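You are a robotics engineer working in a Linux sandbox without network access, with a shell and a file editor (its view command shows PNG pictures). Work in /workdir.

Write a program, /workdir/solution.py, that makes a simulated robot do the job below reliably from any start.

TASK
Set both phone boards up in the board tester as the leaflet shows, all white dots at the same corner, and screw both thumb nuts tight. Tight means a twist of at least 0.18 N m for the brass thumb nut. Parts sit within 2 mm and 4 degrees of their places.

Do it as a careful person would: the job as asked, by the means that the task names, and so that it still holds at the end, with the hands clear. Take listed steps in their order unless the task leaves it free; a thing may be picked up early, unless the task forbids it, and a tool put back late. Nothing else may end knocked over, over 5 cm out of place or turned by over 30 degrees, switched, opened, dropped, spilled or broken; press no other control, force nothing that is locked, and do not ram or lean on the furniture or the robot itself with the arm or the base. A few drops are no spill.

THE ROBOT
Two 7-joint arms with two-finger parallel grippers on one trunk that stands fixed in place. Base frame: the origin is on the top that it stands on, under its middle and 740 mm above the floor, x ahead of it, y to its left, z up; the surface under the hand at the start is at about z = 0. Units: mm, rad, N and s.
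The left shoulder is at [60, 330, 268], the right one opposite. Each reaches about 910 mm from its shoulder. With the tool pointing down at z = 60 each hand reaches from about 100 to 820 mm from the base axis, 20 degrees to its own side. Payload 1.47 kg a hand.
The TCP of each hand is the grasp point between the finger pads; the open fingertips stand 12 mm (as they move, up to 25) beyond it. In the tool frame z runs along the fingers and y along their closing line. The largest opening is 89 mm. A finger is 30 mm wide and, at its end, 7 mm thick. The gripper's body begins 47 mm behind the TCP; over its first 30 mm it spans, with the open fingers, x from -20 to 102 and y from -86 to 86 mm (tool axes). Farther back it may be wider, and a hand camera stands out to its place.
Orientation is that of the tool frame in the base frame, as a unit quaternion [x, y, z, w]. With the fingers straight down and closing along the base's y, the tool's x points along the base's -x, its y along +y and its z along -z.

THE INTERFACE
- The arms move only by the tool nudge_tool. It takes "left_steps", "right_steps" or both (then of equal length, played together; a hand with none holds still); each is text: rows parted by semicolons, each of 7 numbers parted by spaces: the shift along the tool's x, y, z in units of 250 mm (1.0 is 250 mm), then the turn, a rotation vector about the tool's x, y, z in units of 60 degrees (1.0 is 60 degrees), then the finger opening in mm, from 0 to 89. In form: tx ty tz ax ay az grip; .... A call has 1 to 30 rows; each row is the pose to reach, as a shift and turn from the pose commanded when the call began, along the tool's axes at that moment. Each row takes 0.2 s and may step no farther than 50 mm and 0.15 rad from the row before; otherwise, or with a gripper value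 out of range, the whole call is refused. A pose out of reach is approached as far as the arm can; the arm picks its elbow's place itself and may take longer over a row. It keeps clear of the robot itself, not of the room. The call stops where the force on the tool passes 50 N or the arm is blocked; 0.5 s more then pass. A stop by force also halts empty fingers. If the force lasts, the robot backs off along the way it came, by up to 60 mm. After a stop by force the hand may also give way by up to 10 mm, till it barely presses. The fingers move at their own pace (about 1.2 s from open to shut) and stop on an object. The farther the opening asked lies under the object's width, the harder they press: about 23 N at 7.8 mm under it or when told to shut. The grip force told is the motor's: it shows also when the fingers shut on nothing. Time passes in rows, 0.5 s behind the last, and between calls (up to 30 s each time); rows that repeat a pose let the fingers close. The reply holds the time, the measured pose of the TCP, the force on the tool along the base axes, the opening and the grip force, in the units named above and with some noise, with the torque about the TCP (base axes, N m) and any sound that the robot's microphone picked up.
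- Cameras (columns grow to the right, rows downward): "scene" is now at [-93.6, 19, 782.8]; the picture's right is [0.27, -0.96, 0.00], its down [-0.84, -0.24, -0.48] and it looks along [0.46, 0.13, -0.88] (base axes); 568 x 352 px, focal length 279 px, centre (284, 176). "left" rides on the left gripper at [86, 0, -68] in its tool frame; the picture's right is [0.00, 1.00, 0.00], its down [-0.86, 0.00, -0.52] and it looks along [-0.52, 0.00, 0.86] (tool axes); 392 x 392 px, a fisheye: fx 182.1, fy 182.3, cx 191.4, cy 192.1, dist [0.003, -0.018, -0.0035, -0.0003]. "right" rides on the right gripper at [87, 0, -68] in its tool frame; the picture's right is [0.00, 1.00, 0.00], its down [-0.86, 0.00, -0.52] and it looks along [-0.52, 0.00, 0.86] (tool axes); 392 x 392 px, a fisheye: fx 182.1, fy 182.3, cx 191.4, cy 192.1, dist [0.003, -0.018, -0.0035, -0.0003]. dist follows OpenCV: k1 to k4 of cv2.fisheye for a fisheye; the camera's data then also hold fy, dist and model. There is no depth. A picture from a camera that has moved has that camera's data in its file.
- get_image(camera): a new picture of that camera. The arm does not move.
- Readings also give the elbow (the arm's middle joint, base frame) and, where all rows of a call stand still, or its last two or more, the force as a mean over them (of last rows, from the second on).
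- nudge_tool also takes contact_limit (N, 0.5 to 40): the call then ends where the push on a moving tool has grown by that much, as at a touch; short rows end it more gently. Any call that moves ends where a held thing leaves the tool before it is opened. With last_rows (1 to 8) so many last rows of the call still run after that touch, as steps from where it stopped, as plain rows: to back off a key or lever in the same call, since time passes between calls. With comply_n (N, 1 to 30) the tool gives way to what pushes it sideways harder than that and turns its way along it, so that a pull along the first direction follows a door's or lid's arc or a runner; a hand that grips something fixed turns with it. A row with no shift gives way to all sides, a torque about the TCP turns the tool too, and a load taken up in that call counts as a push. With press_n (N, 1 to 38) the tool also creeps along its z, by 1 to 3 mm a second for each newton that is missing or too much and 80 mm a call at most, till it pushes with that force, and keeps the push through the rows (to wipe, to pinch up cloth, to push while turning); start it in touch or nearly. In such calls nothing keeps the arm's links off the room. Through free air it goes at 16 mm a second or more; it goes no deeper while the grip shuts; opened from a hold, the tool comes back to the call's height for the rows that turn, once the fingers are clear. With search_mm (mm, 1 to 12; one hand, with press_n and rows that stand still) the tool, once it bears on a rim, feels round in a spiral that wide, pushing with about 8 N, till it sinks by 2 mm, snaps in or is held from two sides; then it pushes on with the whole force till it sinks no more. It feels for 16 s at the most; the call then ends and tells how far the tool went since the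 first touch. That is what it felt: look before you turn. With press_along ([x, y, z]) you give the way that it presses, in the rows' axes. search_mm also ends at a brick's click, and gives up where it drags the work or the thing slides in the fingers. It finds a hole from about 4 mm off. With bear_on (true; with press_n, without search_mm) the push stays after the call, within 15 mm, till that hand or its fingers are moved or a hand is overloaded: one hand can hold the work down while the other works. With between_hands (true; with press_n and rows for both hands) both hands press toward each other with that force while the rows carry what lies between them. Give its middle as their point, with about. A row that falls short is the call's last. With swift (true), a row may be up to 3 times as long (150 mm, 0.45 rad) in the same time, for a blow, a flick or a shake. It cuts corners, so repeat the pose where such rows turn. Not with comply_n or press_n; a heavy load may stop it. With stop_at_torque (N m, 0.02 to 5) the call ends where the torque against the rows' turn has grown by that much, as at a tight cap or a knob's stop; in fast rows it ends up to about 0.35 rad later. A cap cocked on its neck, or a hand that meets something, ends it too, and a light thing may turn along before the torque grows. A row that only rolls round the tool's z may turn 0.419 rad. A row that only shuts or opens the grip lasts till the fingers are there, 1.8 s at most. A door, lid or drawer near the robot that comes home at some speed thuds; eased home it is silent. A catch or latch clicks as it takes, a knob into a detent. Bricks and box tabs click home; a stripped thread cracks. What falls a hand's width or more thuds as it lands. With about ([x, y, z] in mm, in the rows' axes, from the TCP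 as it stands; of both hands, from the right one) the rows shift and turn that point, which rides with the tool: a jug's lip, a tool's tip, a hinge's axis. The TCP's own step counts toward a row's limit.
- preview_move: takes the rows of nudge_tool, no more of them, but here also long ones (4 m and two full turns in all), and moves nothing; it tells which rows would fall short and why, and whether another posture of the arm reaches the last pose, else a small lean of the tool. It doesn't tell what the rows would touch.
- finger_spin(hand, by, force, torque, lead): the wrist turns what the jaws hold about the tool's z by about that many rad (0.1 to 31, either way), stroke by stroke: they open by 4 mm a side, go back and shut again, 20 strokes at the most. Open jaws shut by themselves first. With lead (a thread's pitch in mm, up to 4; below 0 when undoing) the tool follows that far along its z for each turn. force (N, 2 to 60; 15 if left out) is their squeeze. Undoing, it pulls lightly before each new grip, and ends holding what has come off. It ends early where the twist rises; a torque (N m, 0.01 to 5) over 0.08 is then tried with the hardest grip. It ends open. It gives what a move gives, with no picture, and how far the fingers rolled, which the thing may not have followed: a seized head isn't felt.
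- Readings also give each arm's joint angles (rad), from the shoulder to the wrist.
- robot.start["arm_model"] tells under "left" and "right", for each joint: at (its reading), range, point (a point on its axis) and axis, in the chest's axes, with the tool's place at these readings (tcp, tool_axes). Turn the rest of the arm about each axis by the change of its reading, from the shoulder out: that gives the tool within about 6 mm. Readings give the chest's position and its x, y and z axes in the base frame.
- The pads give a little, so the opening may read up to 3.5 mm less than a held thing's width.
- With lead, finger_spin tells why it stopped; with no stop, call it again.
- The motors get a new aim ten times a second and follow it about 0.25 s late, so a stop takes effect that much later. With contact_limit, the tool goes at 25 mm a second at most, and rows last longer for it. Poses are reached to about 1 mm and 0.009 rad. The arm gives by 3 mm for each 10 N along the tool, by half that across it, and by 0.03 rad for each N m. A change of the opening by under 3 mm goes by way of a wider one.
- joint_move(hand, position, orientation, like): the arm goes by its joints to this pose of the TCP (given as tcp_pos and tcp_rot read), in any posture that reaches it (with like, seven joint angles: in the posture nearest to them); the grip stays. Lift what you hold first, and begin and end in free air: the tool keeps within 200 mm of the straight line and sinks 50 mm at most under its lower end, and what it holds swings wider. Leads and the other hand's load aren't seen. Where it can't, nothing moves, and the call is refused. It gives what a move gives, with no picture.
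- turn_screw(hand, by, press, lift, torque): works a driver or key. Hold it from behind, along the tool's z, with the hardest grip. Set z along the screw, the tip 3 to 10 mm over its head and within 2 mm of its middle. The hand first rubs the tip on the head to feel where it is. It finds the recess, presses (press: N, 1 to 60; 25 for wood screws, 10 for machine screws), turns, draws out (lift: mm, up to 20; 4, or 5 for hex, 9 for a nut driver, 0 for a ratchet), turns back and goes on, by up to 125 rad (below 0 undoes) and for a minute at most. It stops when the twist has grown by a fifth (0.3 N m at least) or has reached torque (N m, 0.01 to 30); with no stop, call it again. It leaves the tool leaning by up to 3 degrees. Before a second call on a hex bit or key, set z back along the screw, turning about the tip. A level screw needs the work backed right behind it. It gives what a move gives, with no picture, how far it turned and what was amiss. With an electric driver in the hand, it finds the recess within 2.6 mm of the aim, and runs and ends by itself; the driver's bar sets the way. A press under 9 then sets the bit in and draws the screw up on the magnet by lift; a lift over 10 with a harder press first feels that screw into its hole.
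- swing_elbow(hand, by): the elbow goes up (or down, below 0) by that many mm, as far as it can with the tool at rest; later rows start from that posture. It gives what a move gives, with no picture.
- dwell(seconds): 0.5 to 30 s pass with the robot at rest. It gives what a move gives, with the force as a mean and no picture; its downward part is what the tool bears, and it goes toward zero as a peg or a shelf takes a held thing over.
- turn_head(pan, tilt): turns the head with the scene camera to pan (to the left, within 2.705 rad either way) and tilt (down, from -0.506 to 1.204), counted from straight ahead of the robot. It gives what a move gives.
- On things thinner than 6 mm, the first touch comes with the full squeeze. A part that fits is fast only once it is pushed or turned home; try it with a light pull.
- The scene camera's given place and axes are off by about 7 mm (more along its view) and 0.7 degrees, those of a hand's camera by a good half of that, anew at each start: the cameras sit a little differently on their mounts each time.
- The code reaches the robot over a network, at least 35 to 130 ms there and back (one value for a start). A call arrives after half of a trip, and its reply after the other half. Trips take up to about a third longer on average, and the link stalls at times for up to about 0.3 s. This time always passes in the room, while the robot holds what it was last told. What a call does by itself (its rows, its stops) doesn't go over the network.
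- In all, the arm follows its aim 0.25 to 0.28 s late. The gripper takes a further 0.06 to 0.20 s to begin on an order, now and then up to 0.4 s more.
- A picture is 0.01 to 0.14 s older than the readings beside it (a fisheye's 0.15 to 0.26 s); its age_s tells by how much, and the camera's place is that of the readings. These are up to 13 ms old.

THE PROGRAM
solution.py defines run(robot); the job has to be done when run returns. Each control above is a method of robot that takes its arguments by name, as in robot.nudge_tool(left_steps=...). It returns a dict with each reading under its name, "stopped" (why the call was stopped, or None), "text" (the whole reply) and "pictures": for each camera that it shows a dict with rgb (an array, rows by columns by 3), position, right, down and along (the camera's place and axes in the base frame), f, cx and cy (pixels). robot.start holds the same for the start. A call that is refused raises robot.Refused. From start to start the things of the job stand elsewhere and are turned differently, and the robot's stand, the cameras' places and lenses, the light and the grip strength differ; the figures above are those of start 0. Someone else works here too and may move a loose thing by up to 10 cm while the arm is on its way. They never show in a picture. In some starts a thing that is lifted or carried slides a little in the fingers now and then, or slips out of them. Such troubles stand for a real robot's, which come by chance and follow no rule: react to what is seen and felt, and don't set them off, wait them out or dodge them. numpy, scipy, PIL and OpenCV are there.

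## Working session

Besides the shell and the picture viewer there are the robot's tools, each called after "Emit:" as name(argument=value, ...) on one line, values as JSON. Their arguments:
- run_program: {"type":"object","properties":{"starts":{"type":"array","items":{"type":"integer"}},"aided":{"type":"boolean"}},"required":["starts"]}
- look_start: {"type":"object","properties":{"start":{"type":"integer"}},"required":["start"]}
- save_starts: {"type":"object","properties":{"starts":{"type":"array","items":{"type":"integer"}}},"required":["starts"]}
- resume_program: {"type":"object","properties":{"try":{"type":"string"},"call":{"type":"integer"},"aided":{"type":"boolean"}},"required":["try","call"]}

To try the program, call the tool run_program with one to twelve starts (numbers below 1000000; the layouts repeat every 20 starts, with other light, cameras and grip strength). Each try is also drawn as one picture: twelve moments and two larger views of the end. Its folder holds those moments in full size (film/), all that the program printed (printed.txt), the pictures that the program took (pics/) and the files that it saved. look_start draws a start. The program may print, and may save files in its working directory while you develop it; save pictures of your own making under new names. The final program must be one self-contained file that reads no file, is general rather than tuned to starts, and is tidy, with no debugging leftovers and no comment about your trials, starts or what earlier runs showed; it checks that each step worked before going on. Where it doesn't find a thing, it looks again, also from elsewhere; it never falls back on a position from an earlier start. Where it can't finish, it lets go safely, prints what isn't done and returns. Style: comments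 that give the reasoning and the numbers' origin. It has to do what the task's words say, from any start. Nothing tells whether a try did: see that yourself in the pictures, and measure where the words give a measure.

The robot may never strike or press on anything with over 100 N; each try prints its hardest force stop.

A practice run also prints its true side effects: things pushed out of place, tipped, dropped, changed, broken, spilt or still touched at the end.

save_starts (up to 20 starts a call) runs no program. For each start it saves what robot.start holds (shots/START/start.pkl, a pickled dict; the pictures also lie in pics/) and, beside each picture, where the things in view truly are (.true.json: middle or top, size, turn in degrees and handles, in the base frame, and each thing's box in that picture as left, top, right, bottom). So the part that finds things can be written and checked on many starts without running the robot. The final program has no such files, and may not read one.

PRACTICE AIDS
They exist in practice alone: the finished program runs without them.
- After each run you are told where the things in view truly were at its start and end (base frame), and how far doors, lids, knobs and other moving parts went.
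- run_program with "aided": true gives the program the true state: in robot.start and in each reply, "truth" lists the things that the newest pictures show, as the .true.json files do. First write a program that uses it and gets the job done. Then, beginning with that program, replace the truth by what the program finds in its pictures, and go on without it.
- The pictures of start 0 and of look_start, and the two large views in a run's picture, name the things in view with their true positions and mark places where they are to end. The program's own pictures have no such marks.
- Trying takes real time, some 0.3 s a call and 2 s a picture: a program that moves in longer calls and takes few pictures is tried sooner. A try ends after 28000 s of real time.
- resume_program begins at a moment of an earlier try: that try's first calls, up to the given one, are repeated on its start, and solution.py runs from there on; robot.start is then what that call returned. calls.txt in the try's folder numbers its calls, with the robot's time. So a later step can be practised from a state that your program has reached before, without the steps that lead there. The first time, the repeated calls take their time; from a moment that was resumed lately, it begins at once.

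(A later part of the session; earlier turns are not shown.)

```bash
cd /workdir && sed -n 1,450p src/d_job.py
```

```text
# ---------------------------------------------------------------------------- grips

LEVELS = (0.0, 9.0, 17.0)       # the mat, a wooden rest, and a riser on that
DEPTH = 6.0                     # the fingertips go so far under a part; a riser leaves them 8
PLAY = 10.0                     # the fingers open so much wider than what they are to take
UPRIGHT = rad(25)               # a nut that is let go leaning less than this falls upright
# A leaning hand clears the table up to these leans; a positive lean raises the camera.
TAKING_LEANS = rad((-20, -10, 0, 15, 30))
SETTING_LEANS = (rad(-20), rad(62))


def grip_pose(tips, yaw, lean, width):
    """The tool's pose with its fingertips at this point."""
    return tool_pose(tips, yaw, (0, lean, 0)) @ pose((0, 0, -fingertip(width)))


def grips(shape, face):
    """For each way to hold a part that lies with this face up: its cost, the tool's pose in
    the face's frame, and whether the next step can be done with it.

    A board goes into its pocket held in the middle, where the walls leave a gap. A part that
    is to be passed to the other hand is held near an end. The other grips are for a part that
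    lies close beside something, or so near an arm's own foot that the wrist has no room."""
    def grip(yaw, x, lean, width):
        tips = (x, 0, 15 * np.sin(lean) - DEPTH)    # a leaning finger's lower corner counts
        return level((0, 0, 0), yaw) @ grip_pose(tips, 0, lean, width)

    is_board = shape in BOARDS
    for yaw in (0, np.pi):
        for x in (0, -19, 19) if is_board else (0, -22, -44, 22, 44):
            for lean in rad((0, 15, 30, 45)):
                if face is shape:
                    serves = x == lean == 0 if is_board else x <= 0
                else:
                    serves = x != 0 and lean == 0
                yield abs(x) / 8 + 11 * lean, grip(yaw, x, lean, shape.width), serves
        for x in (0, -8, 8) if is_board else ():
            yield 2 + abs(x) / 8, grip(yaw + np.pi / 2, x, 0, shape.length), False


def nut_grips(where):
    """(cost, tool pose) for each way to take a nut, the fingertips 4 mm past its head's middle.

    A nut that has tipped over is held across the way it leans, so that leaning the hand
    rights it. Its cost is the tilt that will be left once it is set down. It may be held off
    the fingers' middle, which keeps them off whatever it leans against."""
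    def across(yaw, lean, aside=0):
        axes = tool_pose((0, 0, 0), yaw, (0, lean, 0))
        tips = apply(where, HEAD_MIDDLE * UP) + apply(axes, (aside, 0, 4))
        tips[2] = max(tips[2], 15 * abs(np.sin(lean)))      # a finger's corner is on the mat
        return grip_pose(tips, yaw, lean, NUT.width)

    tilt, heading = tilt_of(where), np.arctan2(where[1, 2], where[0, 2])
    if tilt < UPRIGHT:
        return [(0, across(yaw, 0)) for yaw in rad(np.arange(0, 360, 20))]
    options = []
    for sign, yaw in ((1, heading), (-1, heading + np.pi)):
        for lean in TAKING_LEANS:
            needed = sign * tilt + lean
            left = abs(needed - np.clip(needed, *SETTING_LEANS))
            options += [(8 * left + 2 * abs(lean) + abs(needed) + abs(aside) / 5,
                         across(yaw, lean, aside)) for aside in (0, -9, 9)]
    return options


def stood_up(nut):
    """The upright pose with the nut's head at the same place."""
    return level(apply(nut, HEAD_MIDDLE * UP) - HEAD_MIDDLE * UP, 0)


def viewpoint(arm, tool, where, shape):
    """The hovering pose, turned like this tool pose, that has the camera over the thing:
    from there its outline is a clean silhouette and the fingers hide little of it."""
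    camera = apply(inv(where), (tool @ arm.mount)[:3, 3])[:2]
    limit = np.minimum(shape.outline.max(0), (50, 15))
    shift = where[:3, :2] @ (np.clip(camera, -limit, limit) - camera)
    return at_height(shifted(tool, shift), max(HOVER, tool[2, 3] + 25))


def hull(shape, where, margin=0.0):
    outline = shape.outline * (1 + margin / norm(shape.outline, axis=1, keepdims=True))
    return apply(where, [(x, y, z) for x, y in outline for z in (0, shape.top)])


def span(shape, held):
    """The width that a thing with this pose in the tool frame has between the fingers."""
    return np.ptp(hull(shape, held)[:, 1])


def grounded(views, shape, where):
    """Blur makes a height taken from apparent size err by a millimetre or so. A thing that
    lies flat within 2 mm of a level is taken to lie on it. Returns that pose, or None."""
    for z in LEVELS:
        if abs(where[2, 3] - z) < 2 and tilt_of(where) < 0.03:
            return fit_edges(views, shape, level((*where[:2, 3], z), yaw_of(where)), FLAT).where
    return None


def between_pads(shape, held):
    """A thing's pose in the tool frame once the pads have squared and centred it."""
    held = held.copy()
    if shape is not NUT:
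        across = held[:3, np.argmax(np.abs(held[1, :2]))]
        square = turn_between(across, np.array([0, np.sign(across[1]), 0]))
        held[:3, :3] = pose(turn=square)[:3, :3] @ held[:3, :3]
    return shifted(held, (0, -apply(held, shape.top / 2 * UP)[1], 0))


class Load:
    """What a hand holds. The camera shows a held thing up to 3 mm from where it is, so its
    pose is taken from before the grasp, and the pictures only tell how far it has slid."""

    def __init__(self, shape, held):
        self.shape = shape
        self.held = between_pads(shape, held)   # its pose in the tool frame
        self.seen = self.held                   # the same as the last picture showed it
        self.width = span(shape, self.held)

    def note(self, view):
        """Take note of how it looks when it has just been taken."""
        starts = [view.tool @ shifted(self.held, (x, 0, 0)) for x in (0, -2, 2)]
        fit = best_fit([view], self.shape, starts, JUST_TAKEN)
        if fit.good and close(view.tool @ self.held, fit.where, 5, 0.1):
            self.seen = inv(view.tool) @ fit.where

    def follow(self, view):
        """Follow a slide between the pads; returns the fit."""
        fit = measure_held(view, self.shape, view.tool @ self.seen)
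        if fit.good:
            seen = inv(view.tool) @ fit.where
            self.held, self.seen = seen @ inv(self.seen) @ self.held, seen
        return fit


def fingertips(tool, width):
    """Points spread over the ends of the two open fingers at this pose."""
    return apply(tool, [(x, side * ((width + PLAY) / 2 + y), fingertip(width))
                        for side in (1, -1) for x in (-15, 0, 15) for y in (0, 3.5, 7)])


def clutter(view, tips, floor):
    """The share of these points that would come down on something higher than the floor on
    which the thing lies. Only the mat and the rests' wood have known heights."""
    pixels = view.project(np.c_[tips[:, :2], np.full(len(tips), max(floor, LEVELS[1] / 2))])
    mat, wood = (likeness(view.colours(pixels), name) > 0.4 for name in ("mat", "wood"))
    free = mat | (wood & (np.maximum(tips[:, 2], floor + 4) > LEVELS[1]))
    return np.mean(~free & view.shows(pixels))


def meeting(arm):
    """Where a hand holds a part out to the other: level, the camera on top, over the middle
    of the bench and so high that a plate hanging from it passes over the posts."""
    return tool_pose((330, 0, 190), -arm.sign * np.pi / 2, (0, np.pi / 2, 0))


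# ---------------------------------------------------------------------------- the job

BENCH = (70, 660, -380, 590)    # x and y limits of what the hands can work on
REACH = 700.0                   # from the shoulder, with the fingers down
SUPPORT = {LOCATING: BASE, SIGNAL: LOCATING, PIN: BASE, LOGIC: PIN, PRESSURE: BASE, NUT: BASE}
SETBACKS = 20                   # so many failed attempts in all, and the job is given up
BOUTS = 7                       # a nut needs 40 to 45 rad, and a bout of turning gives 15 to 18
SPIN_TWIST = 1.3                # strokes of 2.6 rad from here keep the wrist in mid-range


class Job:
    def __init__(self, robot):
        self.robot = robot
        self.arms = [Arm(robot, "left"), Arm(robot, "right")]
        self.arm = None         # the one at work; the other is parked
        self.overviews = [arm.view(robot.start["pictures"][arm.side]) for arm in self.arms]
        self.leaflet = None
        self.tester = None
        self.close_ups = []     # the views of what is being handled
        self.last_seen = {}     # for each thing's name, where to look first
        self.homes = {}         # for each shape, where it can be put back
        self.load = None
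        self.failed = []        # where the fingertips were when a grasp came to nothing
        self.shaken = False     # whether something may have knocked the topmost board askew
        self.stacked = 0        # how many parts of the stack have been seen in place
        self.started = set()    # the posts (by their x) that have a nut on them
        # The turning that is left, as (post, torque). A nut that is tightened alone levers the
        # pressure plate's other end up by 8 mm, so the first is only run halfway down till
        # the second holds that end. Since each loads the other, the second is tried again.
        self.turns = [(-POST_X, None), (POST_X, TIGHT), (-POST_X, TIGHT), (POST_X, ENOUGH)]

    # ------------------------------------------------------------------------ the arms

    def other(self, arm):
        return self.arms[arm is self.arms[0]]

    def choose(self, options, arms=None):
        """Of options(arm), a list of (cost, tool poses), the cheapest that an arm can do. The
        left arm comes first; the right one serves for what lies beyond its reach."""
        if self.arm:
            self.arm.lift_elbow()
        for arm in arms or self.arms:
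            ranked = []
            for cost, poses in options(arm):
                room = min(arm.clearance(item) for item in poses)
                if room < 6 or any(norm(item[:2, 3] - arm.shoulder) > REACH
                                   or apply(item, BODY)[:, 2].min() < 5 for item in poses):
                    continue
                # A wrist near the end of its range drags the elbow down into a cramped posture.
                twist = max(abs(arm.twist(item)) for item in poses)
                turn = abs(arm.twist(poses[0]) - arm.twist(arm.tool))
                cost += max(30 - room, 0) / 4 + 3 * max(twist - 1.9, 0) + turn / 4
                ranked.append((cost, poses))
            if ranked:
                self.other(arm).park()
                self.arm = arm
            for _, poses in sorted(ranked, key=lambda item: item[0]):
                if all(arm.route(item) for item in poses):
                    return poses
        raise Setback("no hand can get there")

    def look_at(self, shape, where, z=HOVER, turn=None, leans=(0, 20, 40), arms=None):
        """A view of a thing from above, with the wrist turned as near to turn as may be."""
        def options(arm):
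            for twist in np.arange(-2.4, 2.5, 0.3):
                wanted = arm.twist(arm.tool) if turn is None else turn * arm.sign
                for lean in rad(leans):
                    tool = tool_pose(where[:3, 3], arm.bearing(where) + twist, (0, lean, 0))
                    yield (3 * abs(twist - wanted) + 6 * lean,
                           [at_height(viewpoint(arm, tool, where, shape), z)])
        station, = self.choose(options, arms)
        self.arm.travel(station)
        return self.arm.look()

    # ------------------------------------------------------------------------ finding

    def locate_leaflet(self):
        score, where = max((find_leaflet(view) for view in self.overviews),
                           key=lambda item: item[0])
        if score < 0.3:
            raise Unfinished("the leaflet was not found, so the hands cannot keep clear of it")
        self.leaflet = where
        for arm in self.arms:
            arm.leaflet = where

    def allowed(self, places):
        """On the bench, and not where the leaflet's drawings or an arm's foot would show."""
        x, y, _ = np.moveaxis(apply(inv(self.leaflet), places), -1, 0)
        feet = np.min([norm(places[..., :2] - arm.shoulder, axis=-1) for arm in self.arms], axis=0)
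        return (~((x > -5) & (np.abs(y) < LEAFLET_HALF + 15 + x)) & (feet > 85)
                & (places[..., 0] > BENCH[0]) & (places[..., 0] < BENCH[1])
                & (places[..., 1] > BENCH[2]) & (places[..., 1] < BENCH[3]))

    def spot(self, view, shape, area, z):
        """Scored sightings in a view, leaving out a nut that is on its post already."""
        if shape is NUT:
            for post in self.started:
                view.hide(hull(NUT, self.tester @ pose((post, 0, NUT.seat)), 6))
        return [item for item in spot(view, shape, area, z, self.allowed) if item[0] > 0.25]

    def survey(self, turn):
        """New overviews of the bench, from four places high over it."""
        self.overviews = []
        for place in ((250, -130), (440, -80), (430, 280), (230, 130)):
            try:
                self.overviews.append(self.look_at(NUT, level((*place, 0), 0), 260, turn,
                                                   leans=(20, 40), arms=[self.arm or self.arms[0]]))
            except Setback:
                continue

    def sightings(self, shape):
        """Places where a thing may lie, likeliest first. When those are used up, the bench
        is surveyed again, and then once more with the hand turned."""
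        if shape.name in self.last_seen:
            yield self.last_seen[shape.name]
        faces = [shape]
        for turn in (None, -0.8, 0.8):
            if turn:
                self.survey(turn)
                faces = [shape, UNDERSIDE[shape]] if shape in BOARDS else faces
            found = [item for view in self.overviews for face in faces
                     for item in self.spot(view, face, BENCH, 20 if face is shape else 5)]
            tried = []
            for _, where in sorted(found, key=lambda item: -item[0]):
                if len(tried) <= len(faces) and all(apart(where, other) > 50 for other in tried):
                    tried.append(where)
                    yield where

    def examine(self, view, shape, near):
        """Measure a thing that is expected near a pose but may have been moved by 100 mm.
        It lies on the mat, on its rest or on the tester. Returns its pose, or None."""
        x, y, z = near[:3, 3]
        for height in (0,) if shape is BASE else sorted((0, 17, 35), key=lambda h: abs(h - z)):
            found = self.spot(view, shape, (x - 140, x + 140, y - 140, y + 140), height + shape.top)
            for _, rough in sorted(found, key=lambda item: apart(item[1], near)):
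                if shape is NUT:
                    return rough
                fit = measure([view], shape, rough)
                if believable(view, shape, fit):
                    where = grounded([view], shape, fit.where)
                    return fit.where if where is None else where
        return None

    def find_tester(self):
        for where in self.sightings(BASE):
            try:
                view = self.look_at(BASE, where, 200, 1.8, (10, 25), self.arm and [self.arm])
            except Setback:
                continue
            where = self.examine(view, BASE, where)
            if where is not None:
                self.tester = self.last_seen[BASE.name] = at_height(where, 0)
                return view
        raise Missing("the tester was not found")

    def calibrate(self):
        """Find the camera's true place on the hand from views of the tester from all round."""
        views = [self.find_tester()]
        views += [self.look_at(BASE, self.tester, HOVER, turn, (10, 25), [self.arm])
                  for turn in (1.8, 0, -1.8)]
        fit = fit_edges(views, BASE, self.tester, FLAT, (8, 5, 3, 2, 1.5, 1.5), calibrate=True)
        if fit.quality < 0.78:
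            raise Setback("the views of the tester do not agree")
        self.arm.correction = self.arm.correction @ fit.correction
        self.arm.calibrated = True
        self.tester = self.last_seen[BASE.name] = fit.where

    def measure_stack(self, view, shape):
        """The tester's pose, taken from what this shape is to rest on or be guided by. Also
        tells whether the tester stood where the view was aimed."""
        expected = self.tester
        fit = fit_edges([view], BASE, expected, ANY_HEIGHT)
        if not fit.good or fit.quality < 0.75:
            where = self.examine(view, BASE, expected)
            if where is None:
                self.find_tester()
                return self.tester, False
            fit = fit_edges([view], BASE, where, ANY_HEIGHT)
        self.tester = self.last_seen[BASE.name] = at_height(fit.where, 0)
        if not close(self.tester, expected, 15, 0.15):
            return self.tester, False
        support = SUPPORT[shape]
        if support is not BASE:
            fit = fit_edges([view], support, fit.where @ pose(support.seat * UP), FLAT)
        if not fit.good:
            raise Setback(f"the {support.name} could not be measured")
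        return fit.where @ pose(-support.seat * UP), True

    def inspect(self, shape):
        """Look at the tester from above. Returns the view and the tester's pose."""
        def options(arm):
            for yaw in (0, np.pi):
                touch = self.tester @ grip_pose(shape.seat * UP, yaw, 0, 0)
                yield 0, [viewpoint(arm, touch, self.tester, BASE), touch]

        for _ in range(3):
            self.arm.travel(self.choose(options, [self.arm])[0])
            view = self.arm.look()
            stack, steady = self.measure_stack(view, shape)
            if steady:
                return view, stack
        raise Setback("the tester does not keep its place")

    # ------------------------------------------------------------------------ handling

    def doubt(self, view, shape, where, tool):
        """A cost for fingers that would come down on something, or near where they failed."""
        tips = fingertips(tool, span(shape, inv(tool) @ where))
        failures = sum(max(1 - norm(tips[:, None] - item, axis=2).min(1).max() / 15, 0)
                       for item in self.failed)
        return 30 * clutter(view, tips, hull(shape, where)[:, 2].min()) + 20 * failures

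    def take(self, shape, where, tool):
        arm = self.arm
        width = span(shape, inv(tool) @ where)
        arm.grip(width + PLAY)
        arm.approach(shifted(tool, 15 * UP))
        self.failed.append(fingertips(tool, width))
        # The fingertips reach farther as they close, and would then press on the ground and
        # drag it along. So they feel for it that much deeper first, and keep just 0.7 mm of
        # it (2 N), to be sure of a board's thin edge.
        lowest = shifted(tool, (fingertip(arm.opening) - fingertip(width)) * UP)
        short = max(arm.tool[2, 3] - lowest[2, 3] - 0.7, 0) if arm.feel(lowest) else 0
        if short > (3.5 if shape is NUT else DEPTH + max(shape.top - 3, 2)):
            raise Setback(f"the fingers met something on the way to the {shape.name}")
        arm.settle(shifted(tool, short * UP), 0.8)
        arm.grip(width - 8)
        if not arm.holds(width):
            raise Setback(f"the fingers did not close on the {shape.name}")
        self.failed.pop()
        self.load = Load(shape, inv(arm.tool) @ where)
        self.load.note(arm.look())
        for view in self.overviews:
            view.hide(hull(shape, where, 12))
        arm.rise()
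        self.check_hold()

    def check_hold(self):
        if not self.arm.holds(self.load.width):
            raise Setback(f"the {self.load.shape.name} slipped out of the fingers")

    def let_go(self):
        self.last_seen[self.load.shape.name] = self.arm.tool @ self.load.held
        self.arm.grip(self.load.width + PLAY)
        self.load = None
        self.arm.rise(max(HOVER, self.arm.tool[2, 3] + 20))
        self.arm.grip(OPEN)

    def aim(self, place):
        """Carry the held thing to the tester and measure both. The tester is seen just as the
        thing was before the grasp, so the camera's errors mostly cancel. Returns the tool
        pose that sets the thing at this place."""
        arm, load, shape = self.arm, self.load, self.load.shape
        for _ in range(3):
            target = self.tester @ place @ inv(load.held)
            arm.travel(viewpoint(arm, target, self.tester, SUPPORT[shape]))
            view = arm.look()
            self.check_hold()
            fit = load.follow(view)
            if not fit.good:
                raise Setback(f"the {shape.name} is not in the hand as it should be")
            view.hide(hull(shape, fit.where))
            stack, steady = self.measure_stack(view, shape)
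            if steady:
                target = stack @ place @ inv(load.held)
                arm.move(line(arm.tool, at_height(target, arm.tool[2, 3])))
                return target
        raise Setback("the tester does not keep its place")

    def free_spots(self, size):
        """(cost, place) for a few patches of bare mat, of about this radius, near the hand."""
        bare = False
        for view in self.overviews + self.close_ups:
            places, image, seen = view.plan(BENCH, 0, 4.0)
            bare = bare | (seen & (likeness(image, "mat") > 0.3))
        bare = cv2.medianBlur((bare & self.allowed(places)).astype(np.uint8), 3)
        room = cv2.distanceTransform(np.pad(bare, 1), cv2.DIST_L2, 3)[1:-1, 1:-1] * 4.0

        def within(point, distance):
            return np.maximum(distance - norm(places[..., :2] - point, axis=2), 0)

        # The hand reaches about 130 mm sideways at the height of the posts and the leaflet,
        # and its wrist is cramped within 280 mm of the trunk or of a shoulder.
        cramped = [within(point, 280) for point in ((0, 0), *(arm.shoulder for arm in self.arms))]
        cost = (np.maximum(size + 35 - room, 0) + norm(places - self.arm.tool[:3, 3], axis=2) / 25
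                + (within(self.tester[:2, 3], 200) + sum(cramped)
                   + np.maximum(apply(inv(self.leaflet), places)[..., 0] + 130, 0)) / 3)
        cost[(room < size + 5) | (within(self.arm.shoulder, REACH - 60) == 0)] = np.inf
        cost += 20 * (within(self.arms[0].shoulder, REACH - 60) == 0)   # it does most of the work
        for _ in range(3):
            cell = np.unravel_index(np.argmin(cost), cost.shape)
            if np.isfinite(cost[cell]):
                yield cost[cell], places[cell]
            cost[norm(places - places[cell], axis=2) < 80] = np.inf
```

```bash
cd /workdir && sed -n 451,880p src/d_job.py
```

```text
    def put_back(self):
        """Set the load down where it came from or, failing that, on the bare mat and as nearly
        upright as the hand can lean."""
        arm, load, held = self.arm, self.load, self.load.held
        needed = np.arctan2(held[0, 2], -held[2, 2])
        options = []
        if load.shape in self.homes:
            options += [(-100, [self.homes[load.shape] @ level((0, 0, 0), yaw) @ inv(held)])
                        for yaw in (0, np.pi)]
        for cost, place in self.free_spots(load.shape.length / 2):
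            for lean in np.clip(needed, *SETTING_LEANS) * np.array([1, 0.75, 0.5, 0]):
                for yaw in rad(np.arange(0, 360, 20)):
                    tool = tool_pose((0, 0, 0), yaw, (0, lean, 0))
                    corners = hull(load.shape, tool @ held)
                    lowest = min(apply(tool, finger_corners(load.width, 1))[:, 2].min(),
                                 corners[:, 2].min())
                    options.append((cost / 4 + 15 * abs(needed - lean),
                                    [shifted(tool, place - (*corners.mean(0)[:2], lowest))]))
        tool, = self.choose(lambda _: options, [arm])
        arm.travel(at_height(tool, max(HOVER, tool[2, 3])))
        arm.approach(shifted(tool, 12 * UP), 3)
        self.check_hold()
        arm.feel(shifted(tool, -4 * UP))
        self.let_go()

    def hand_over(self, shape):
        """Turn a part that lay upside down over: the other hand takes it from its other side,
        with 8 mm between its fingers and those that hold it."""
        giver, taker, load = self.arm, self.other(self.arm), self.load
        giver.rise(meeting(giver)[2, 3])
        giver.travel(meeting(giver))
        self.check_hold()
        part = giver.tool @ load.held @ pose(load.shape.top * UP) @ FLIP
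        x, _, z = apply(inv(giver.tool), part[:3, 3])
        tool = giver.tool @ pose((38 * np.sign(x), 0, z - DEPTH + fingertip(load.width))) @ FLIP
        try:
            taker.grip(load.width + PLAY)
            taker.travel(tool @ pose(-80 * UP))
            taker.move(line(taker.tool, tool @ pose(-20 * UP), stride=15))
            if not taker.feel(tool):
                taker.settle(tool, 1)
                taker.grip(load.width - 8)
            if not taker.holds(load.width):
                raise Setback(f"the other hand did not get hold of the {shape.name}")
            self.arm, self.load = taker, Load(shape, inv(taker.tool) @ part)
        finally:
            empty = self.other(self.arm)
            empty.grip(load.width + PLAY)
            empty.play(line(empty.tool, empty.tool @ pose(-80 * UP), stride=15))
            empty.grip(OPEN)
            empty.park()
            self.arm.travel(tool_pose(self.arm.tool[:3, 3], yaw_and_lean(self.arm.tool)[0]))

    def recover(self):
        """Empty the hand and bring it up, whatever went wrong. What has dropped is looked for
        under the hand."""
        arm, load = self.arm, self.load
        if load and not arm.holds(load.width):
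            self.last_seen[load.shape.name] = level((*arm.tool[:2, 3], 0), yaw_of(arm.tool))
            self.load, self.shaken = None, True
        if self.load:
            arm.rise()
            self.put_back()
        elif arm:
            arm.grip(arm.gap + 12)
            arm.rise()
            arm.grip(OPEN)

    # ------------------------------------------------------------------------ the stack

    def close_in(self, shape):
        """Find a part and hover over it. Returns the face that is up, its pose, the grip to
        take it with, and whether that serves for the next step."""
        def options(arm):
            for cost, grip, serves in grips(shape, face):
                take, put = where @ grip, self.tester @ pose(shape.seat * UP) @ grip
                poses = [take, viewpoint(arm, take, where, face)]
                if view:
                    cost += self.doubt(view, face, where, take)
                yield cost + 15, poses
                if serves and face is shape:
                    yield cost, poses + [put, viewpoint(arm, put, self.tester, SUPPORT[shape])]
                elif serves:
                    yield cost, poses + [meeting(arm)]

        for where in self.sightings(shape):
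            face, view = shape, None
            try:
                for _ in range(6):
                    take, station, *onward = self.choose(options)
                    if not self.arm.calibrated:
                        self.calibrate()
                        view = None
                    elif view and close(self.arm.tool, station, 25, 0.25):
                        grip = inv(where) @ take
                        return face, self.second_look(view, face, where, take), grip, bool(onward)
                    else:
                        self.arm.travel(station)
                        view = self.arm.look()
                        face, where = self.examine_part(view, shape, where)
            except Setback:
                continue
        raise Missing(f"the {shape.name} was not found within reach")

    def examine_part(self, view, shape, near):
        for face in (shape, UNDERSIDE[shape]):
            where = self.examine(view, face, near)
            if where is not None:
                self.close_ups = [view]
                self.last_seen[shape.name] = where
                return face, where
        raise Setback(f"the {shape.name} is not where it was seen")

    def second_look(self, view, face, where, tool):
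        """One view may be 5 mm and 15 degrees out for a part that lies on no known level."""
        if grounded([view], face, where) is not None:
            return where
        self.arm.move(line(self.arm.tool, at_height(tool, self.arm.tool[2, 3])))
        views = [view, self.arm.look()]
        fit = measure(views, face, where)
        if not believable(view, face, fit):
            return where
        flat = grounded(views, face, fit.where)
        return fit.where if flat is None else flat

    def put_board(self, shape):
        """The fingertips land on the plate, or on the pocket's 3 mm walls, with the board
        just over the pocket; let go there, it slips in between the walls."""
        arm = self.arm
        target = self.aim(pose(shape.seat * UP))
        landing = at_height(target, max(target[2, 3], shape.seat + fingertip(shape.width)))
        arm.approach(shifted(landing, 6.5 * UP))
        arm.feel(shifted(landing, -1 * UP))
        if arm.tool[2, 3] > landing[2, 3] + 5:
            raise Setback(f"the {shape.name} met something over its pocket")
        arm.settle(at_height(target, arm.tool[2, 3]), 0.5)
        self.let_go()

    def put_plate(self, shape):
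        """The holes catch the posts' pointed ends within 1 mm. That is about as well as the
        arm can be aimed, so a plate that lands on the ends (17 mm and more over its seat) is
        pressed on, or else felt home. The fingertips land before it does, and it slides down
        the rest of the way."""
        arm = self.arm
        target = self.aim(pose(shape.seat * UP))
        arm.approach(shifted(target, (POST_TOP + 2 - shape.seat) * UP))
        for search in (None, 0, 3, 4):
            if search is not None:
                arm.press(search)
            arm.feel(at_height(arm.tool, target[2, 3] - 3))
            self.check_hold()
            if arm.tool[2, 3] < target[2, 3] + DEPTH + 5:
                return self.let_go()
        raise Setback(f"the {shape.name} does not go onto the posts")

    def sits(self, shape):
        """Tell whether a part lies in its place; coax a board that lies just beside it."""
        for _ in range(4):
            view, stack = self.inspect(shape)
            seat = stack @ pose(shape.seat * UP)
            fit = fit_edges([view], shape, seat, FLAT if shape in BOARDS else ANY_HEIGHT)
            near = (believable(view, shape, fit) and abs(fit.where[2, 3] - seat[2, 3]) < 4
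                    and close(at_height(fit.where, seat[2, 3]), seat, 2, rad(2.5)))
            if shape not in BOARDS:     # the posts leave a plate no other place so near
                return near and dot_contrast(view, shape, fit.where) > 0.08
            where = fit.where if near else self.examine(view, shape, seat)
            if where is None or apart(where, seat) > 25 or abs(yaw_of(inv(seat) @ where)) > rad(20):
                return False
            if self.press_home(shape, where, seat):
                return True
        return False

    def press_home(self, shape, where, seat):
        """Touch a board with the shut fingertips and tell whether it lies in its pocket; on a
        wall it stands 2.5 mm higher. From there it is slid on, as the fingertips grip it better
        than the plate does. They go 1 mm farther than needed, for the far wall stops it."""
        arm = self.arm
        turn = np.pi * (where[:3, 0] @ arm.tool[:3, 0] < 0)
        start, end = (grip_pose((*item[:2, 3], shape.seat + CHIP_TOP), yaw_of(item) + turn, 0, 0)
                      for item in (where, seat))
        arm.grip(4)
        arm.move(line(arm.tool, at_height(start, arm.tool[2, 3])))
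        arm.approach(shifted(start, 9 * UP), 3)
        touched = arm.feel(shifted(start, -3 * UP))
        home = touched and abs(arm.tool[2, 3] - start[2, 3]) < 1.3
        if touched and not home:
            way = (end[:3, 3] - start[:3, 3]) / (apart(end, start) + 1e-6)
            end = at_height(shifted(end, way), arm.tool[2, 3])
            arm.play([arm.tool] * 3 + line(arm.tool, end, stride=0.5) + [end], press_n=3)
        arm.rise()
        arm.grip(OPEN)
        return home

    def stack_next(self):
        shape = STACK[self.stacked]
        face, where, grip, serves = self.close_in(shape)
        on_tester = apart(where, self.tester) < 60 and where[2, 3] > BASE_TOP - 5
        if on_tester and face is shape:
            if self.sits(shape):
                self.stacked += 1
                return
            face, where, grip, serves = self.close_in(shape)
        # A plate that has dropped, or stands off its seat, may have a board askew under it.
        covers_board = shape in (PIN, PRESSURE)
        shaken, self.shaken = self.shaken, on_tester
        if covers_board and shaken and not on_tester:
            self.stacked -= 1
            return
        if face is shape and serves and not on_tester:
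            self.homes.setdefault(shape, where)
        elif not serves and shape in self.homes and apart(where, self.homes[shape]) < 20:
            del self.homes[shape]       # putting it back there would be no help
        self.take(face, where, where @ grip)
        if not serves or (covers_board and on_tester):
            raise Setback(f"the {shape.name} has to be set down and taken anew")
        if face is not shape:
            self.hand_over(shape)
            raise Setback(f"the {shape.name} lay upside down")
        if shape in BOARDS:
            self.put_board(shape)
        else:
            self.put_plate(shape)
        if not self.sits(shape):
            raise Setback(f"the {shape.name} is not in its place")
        self.stacked, self.shaken = self.stacked + 1, False

    # ------------------------------------------------------------------------ the nuts

    def measure_nut(self, near):
        """A loose nut's pose, from one view from above and one from the side."""
        near = stood_up(near)
        for _ in range(4):
            above = self.look_at(NUT, near, leans=(0, 20))
            if not self.arm.calibrated:
                self.calibrate()
                continue
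            near, before = self.examine(above, NUT, near), near
            if near is None:
                raise Setback("the thumb nut is not where it was seen")
            if apart(near, before) < 20:
                break
        else:
            raise Setback("the thumb nut does not keep its place")
        yaw = yaw_and_lean(above.tool)[0]
        self.arm.travel(*self.choose(lambda arm: [
            (abs(turn), [tool_pose((*near[:2, 3], HOVER - 10), yaw + turn)])
            for turn in np.arange(-3, 3.1, 0.5)], [self.arm]))
        views = self.close_ups = [above, self.arm.look()]
        where, misfit = fit_nut(views, apply(near, HEAD_MIDDLE * UP))
        # The edges of its top tell best whether it stands upright. Those of a nut that stands
        # on its head fit almost as well, but they put its foot 6 mm under the ground.
        fit = fit_edges(views, NUT, stood_up(where), ANY_HEIGHT)
        flat = grounded(views, NUT, fit.where)
        if fit.quality > 0.85 and flat is not None:
            return flat
        if misfit > 0.08:
            raise Setback("the two views of the thumb nut do not agree")
        if tilt_of(where) < UPRIGHT:
            where = fit.where if fit.good else stood_up(where)
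        return where

    def fetch_nut(self):
        """Take a loose nut. Returns False if it had tipped over and has been stood up."""
        for near in self.sightings(NUT):
            try:
                where = self.measure_nut(near)
                tool, = self.choose(lambda arm: [
                    (cost + self.doubt(self.close_ups[0], NUT, where, tool) / 3, [tool])
                    for cost, tool in nut_grips(where)], [self.arm])
                break
            except Setback:
                continue
        else:
            raise Missing("no loose thumb nut was found within reach")
        upright = tilt_of(where) < UPRIGHT
        self.homes.pop(NUT, None)
        if upright:
            where = self.homes[NUT] = level(where[:3, 3], yaw_of(tool))
        self.last_seen[NUT.name] = where
        self.arm.travel(at_height(tool, HOVER - 10))
        self.take(NUT, where, tool)
        if not upright:
            self.put_back()
        return upright

    def over_post(self, post):
        """A nut's place on a post, turned so that a hand that holds it can begin a stroke."""
        def options(arm):
            for twist in np.arange(-2.4, 2.5, 0.3):
                yaw = arm.bearing(seat) + twist
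                tool = grip_pose(apply(seat, (HUB_HEIGHT + 2) * UP), yaw, 0, NUT.width)
                yield (3 * abs(twist - SPIN_TWIST),
                       [tool, viewpoint(arm, tool, self.tester, BASE)])

        seat = self.tester @ pose((post, 0, NUT.seat))
        tool, _ = self.choose(options, [self.arm])
        return level((post, 0, NUT.seat), yaw_of(inv(self.tester) @ tool))

    def put_nut(self, post):
        """A nut that has found the post's end sinks to where the thread begins."""
        arm = self.arm
        target = self.aim(self.over_post(post))
        arm.approach(shifted(target, (POST_TOP + 2 - NUT.seat) * UP))
        for _ in range(2):
            arm.feel(at_height(arm.tool, target[2, 3]))
            arm.press(search=3)
            self.check_hold()
            if (arm.tool @ self.load.held)[2, 3] < THREAD_TOP + 2.5:
                self.load = None
                self.started.add(post)
                del self.last_seen[NUT.name]
                return
        raise Setback("the thumb nut does not go onto its post")

    def inspect_nut(self, post):
        """Look at a nut on its post from above and, with the hand over it, from the side.
        Returns how far it stands over its seat, and the tool's pose for turning it."""
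        arm = self.arm
        grip = self.over_post(post) @ grip_pose((0, 0, HUB_HEIGHT + 2), 0, 0, NUT.width)
        arm.rise()
        arm.grip(OPEN)
        for _ in range(3):
            arm.travel(viewpoint(arm, self.tester @ grip, self.tester, BASE))
            view = arm.look()
            stack, steady = self.measure_stack(view, NUT)
            if steady:
                break
        else:
            raise Setback("the tester does not keep its place")
        arm.move(line(arm.tool, at_height(stack @ grip, arm.tool[2, 3])))
        seats = [self.tester @ pose((post, 0, NUT.seat + z)) for z in (0, 3, 6)]
        fit = best_fit([view, arm.look()], NUT, seats, ANY_HEIGHT)
        if fit.quality < 0.55 or apart(fit.where, seats[0]) > 4:
            self.started.discard(post)
            raise Setback("the thumb nut is not on its post")
        return fit.where[2, 3] - NUT.seat, self.tester @ grip

    def reach_for_nut(self, tool):
        """Bring the open fingers round a nut that is on its post."""
        arm = self.arm
        arm.grip(NUT.width + 12)
        arm.approach(tool)
        if arm.tool[2, 3] > tool[2, 3] + 3:
            raise Setback("the fingers met something on the way to the thumb nut")
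        arm.settle(tool, 0.8)

    def turn_next(self):
        """The hand sinks a little too fast as it turns, so it is set anew for each bout. The
        heights seen are up to 1.7 mm too great."""
        post, torque = self.turns[0]
        if post in self.started:
            height, tool = self.inspect_nut(post)
            self.reach_for_nut(tool)
        elif any(self.fetch_nut() for _ in range(5)):
            height = THREAD_TOP - NUT.seat
            self.put_nut(post)
        else:
            raise Setback("the thumb nut does not stay upright")
        for _ in range(BOUTS):
            halfway = 2 * np.pi * max(height - 2.5, 0.2) / THREAD_PITCH
            twist = self.arm.spin(31 if torque else min(halfway, 31), torque or TIGHT)
            if torque and height < 2:
                torque = ENOUGH     # the fingers may have slipped all through that bout
            height, tool = self.inspect_nut(post)
            if (twist >= ENOUGH and height < 3) if torque else height < 4.6:
                self.turns.pop(0)
                return
            self.reach_for_nut(tool)
            if twist and height >= 3:
                self.arm.spin(-2 * np.pi, TIGHT)
                raise Setback("the thumb nut jams before it is down")
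        raise Setback("the thumb nut does not come tight")

    # ------------------------------------------------------------------------ the whole

    def step(self):
        """Do the next thing that is to be done."""
        if self.leaflet is None:
            self.locate_leaflet()
        elif not (self.arm and self.arm.calibrated):
            self.calibrate()
        elif self.arm.wound:
            self.arm.park()
        elif self.stacked < len(STACK):
            self.stack_next()
        else:
            self.turn_next()

    def work(self):
        setbacks, trouble = 0, False
        while self.turns:
            try:
                if trouble:
                    self.recover()
                trouble = False
                self.step()
            except (Setback, Missing, self.robot.Refused) as reason:
                setbacks += SETBACKS / 3 if isinstance(reason, Missing) else 1
                trouble = True
                if setbacks >= SETBACKS:
                    raise Unfinished(f"too many attempts failed, the last as {reason}") from reason
                print(f"Trying again: {reason}")

    def stand_clear(self):
        """Leave the hand empty and high over the work."""
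        try:
            self.recover()
        except (Setback, self.robot.Refused):
            # What cannot be taken back to its place is set down right under the hand.
            self.arm.feel(at_height(self.arm.tool, 0))
            self.arm.grip(self.arm.gap + 12)
        if self.arm:
            self.arm.play(line(self.arm.tool, at_height(self.arm.tool, 220), stride=20))

    def left_to_do(self):
        parts = [f"the {shape.name} is not in place" for shape in STACK[self.stacked:]]
        loose = len({post for post, _ in self.turns})
        return "; ".join([*parts, f"{loose} of the thumb nuts may not be tight"])


def run(robot):
    job = Job(robot)
    try:
        job.work()
        print("Both boards are set up in the tester and both thumb nuts are tight.")
    except Unfinished as reason:
        print(f"Not finished, as {reason}. Not done: {job.left_to_do()}.")
    finally:
        job.stand_clear()
```

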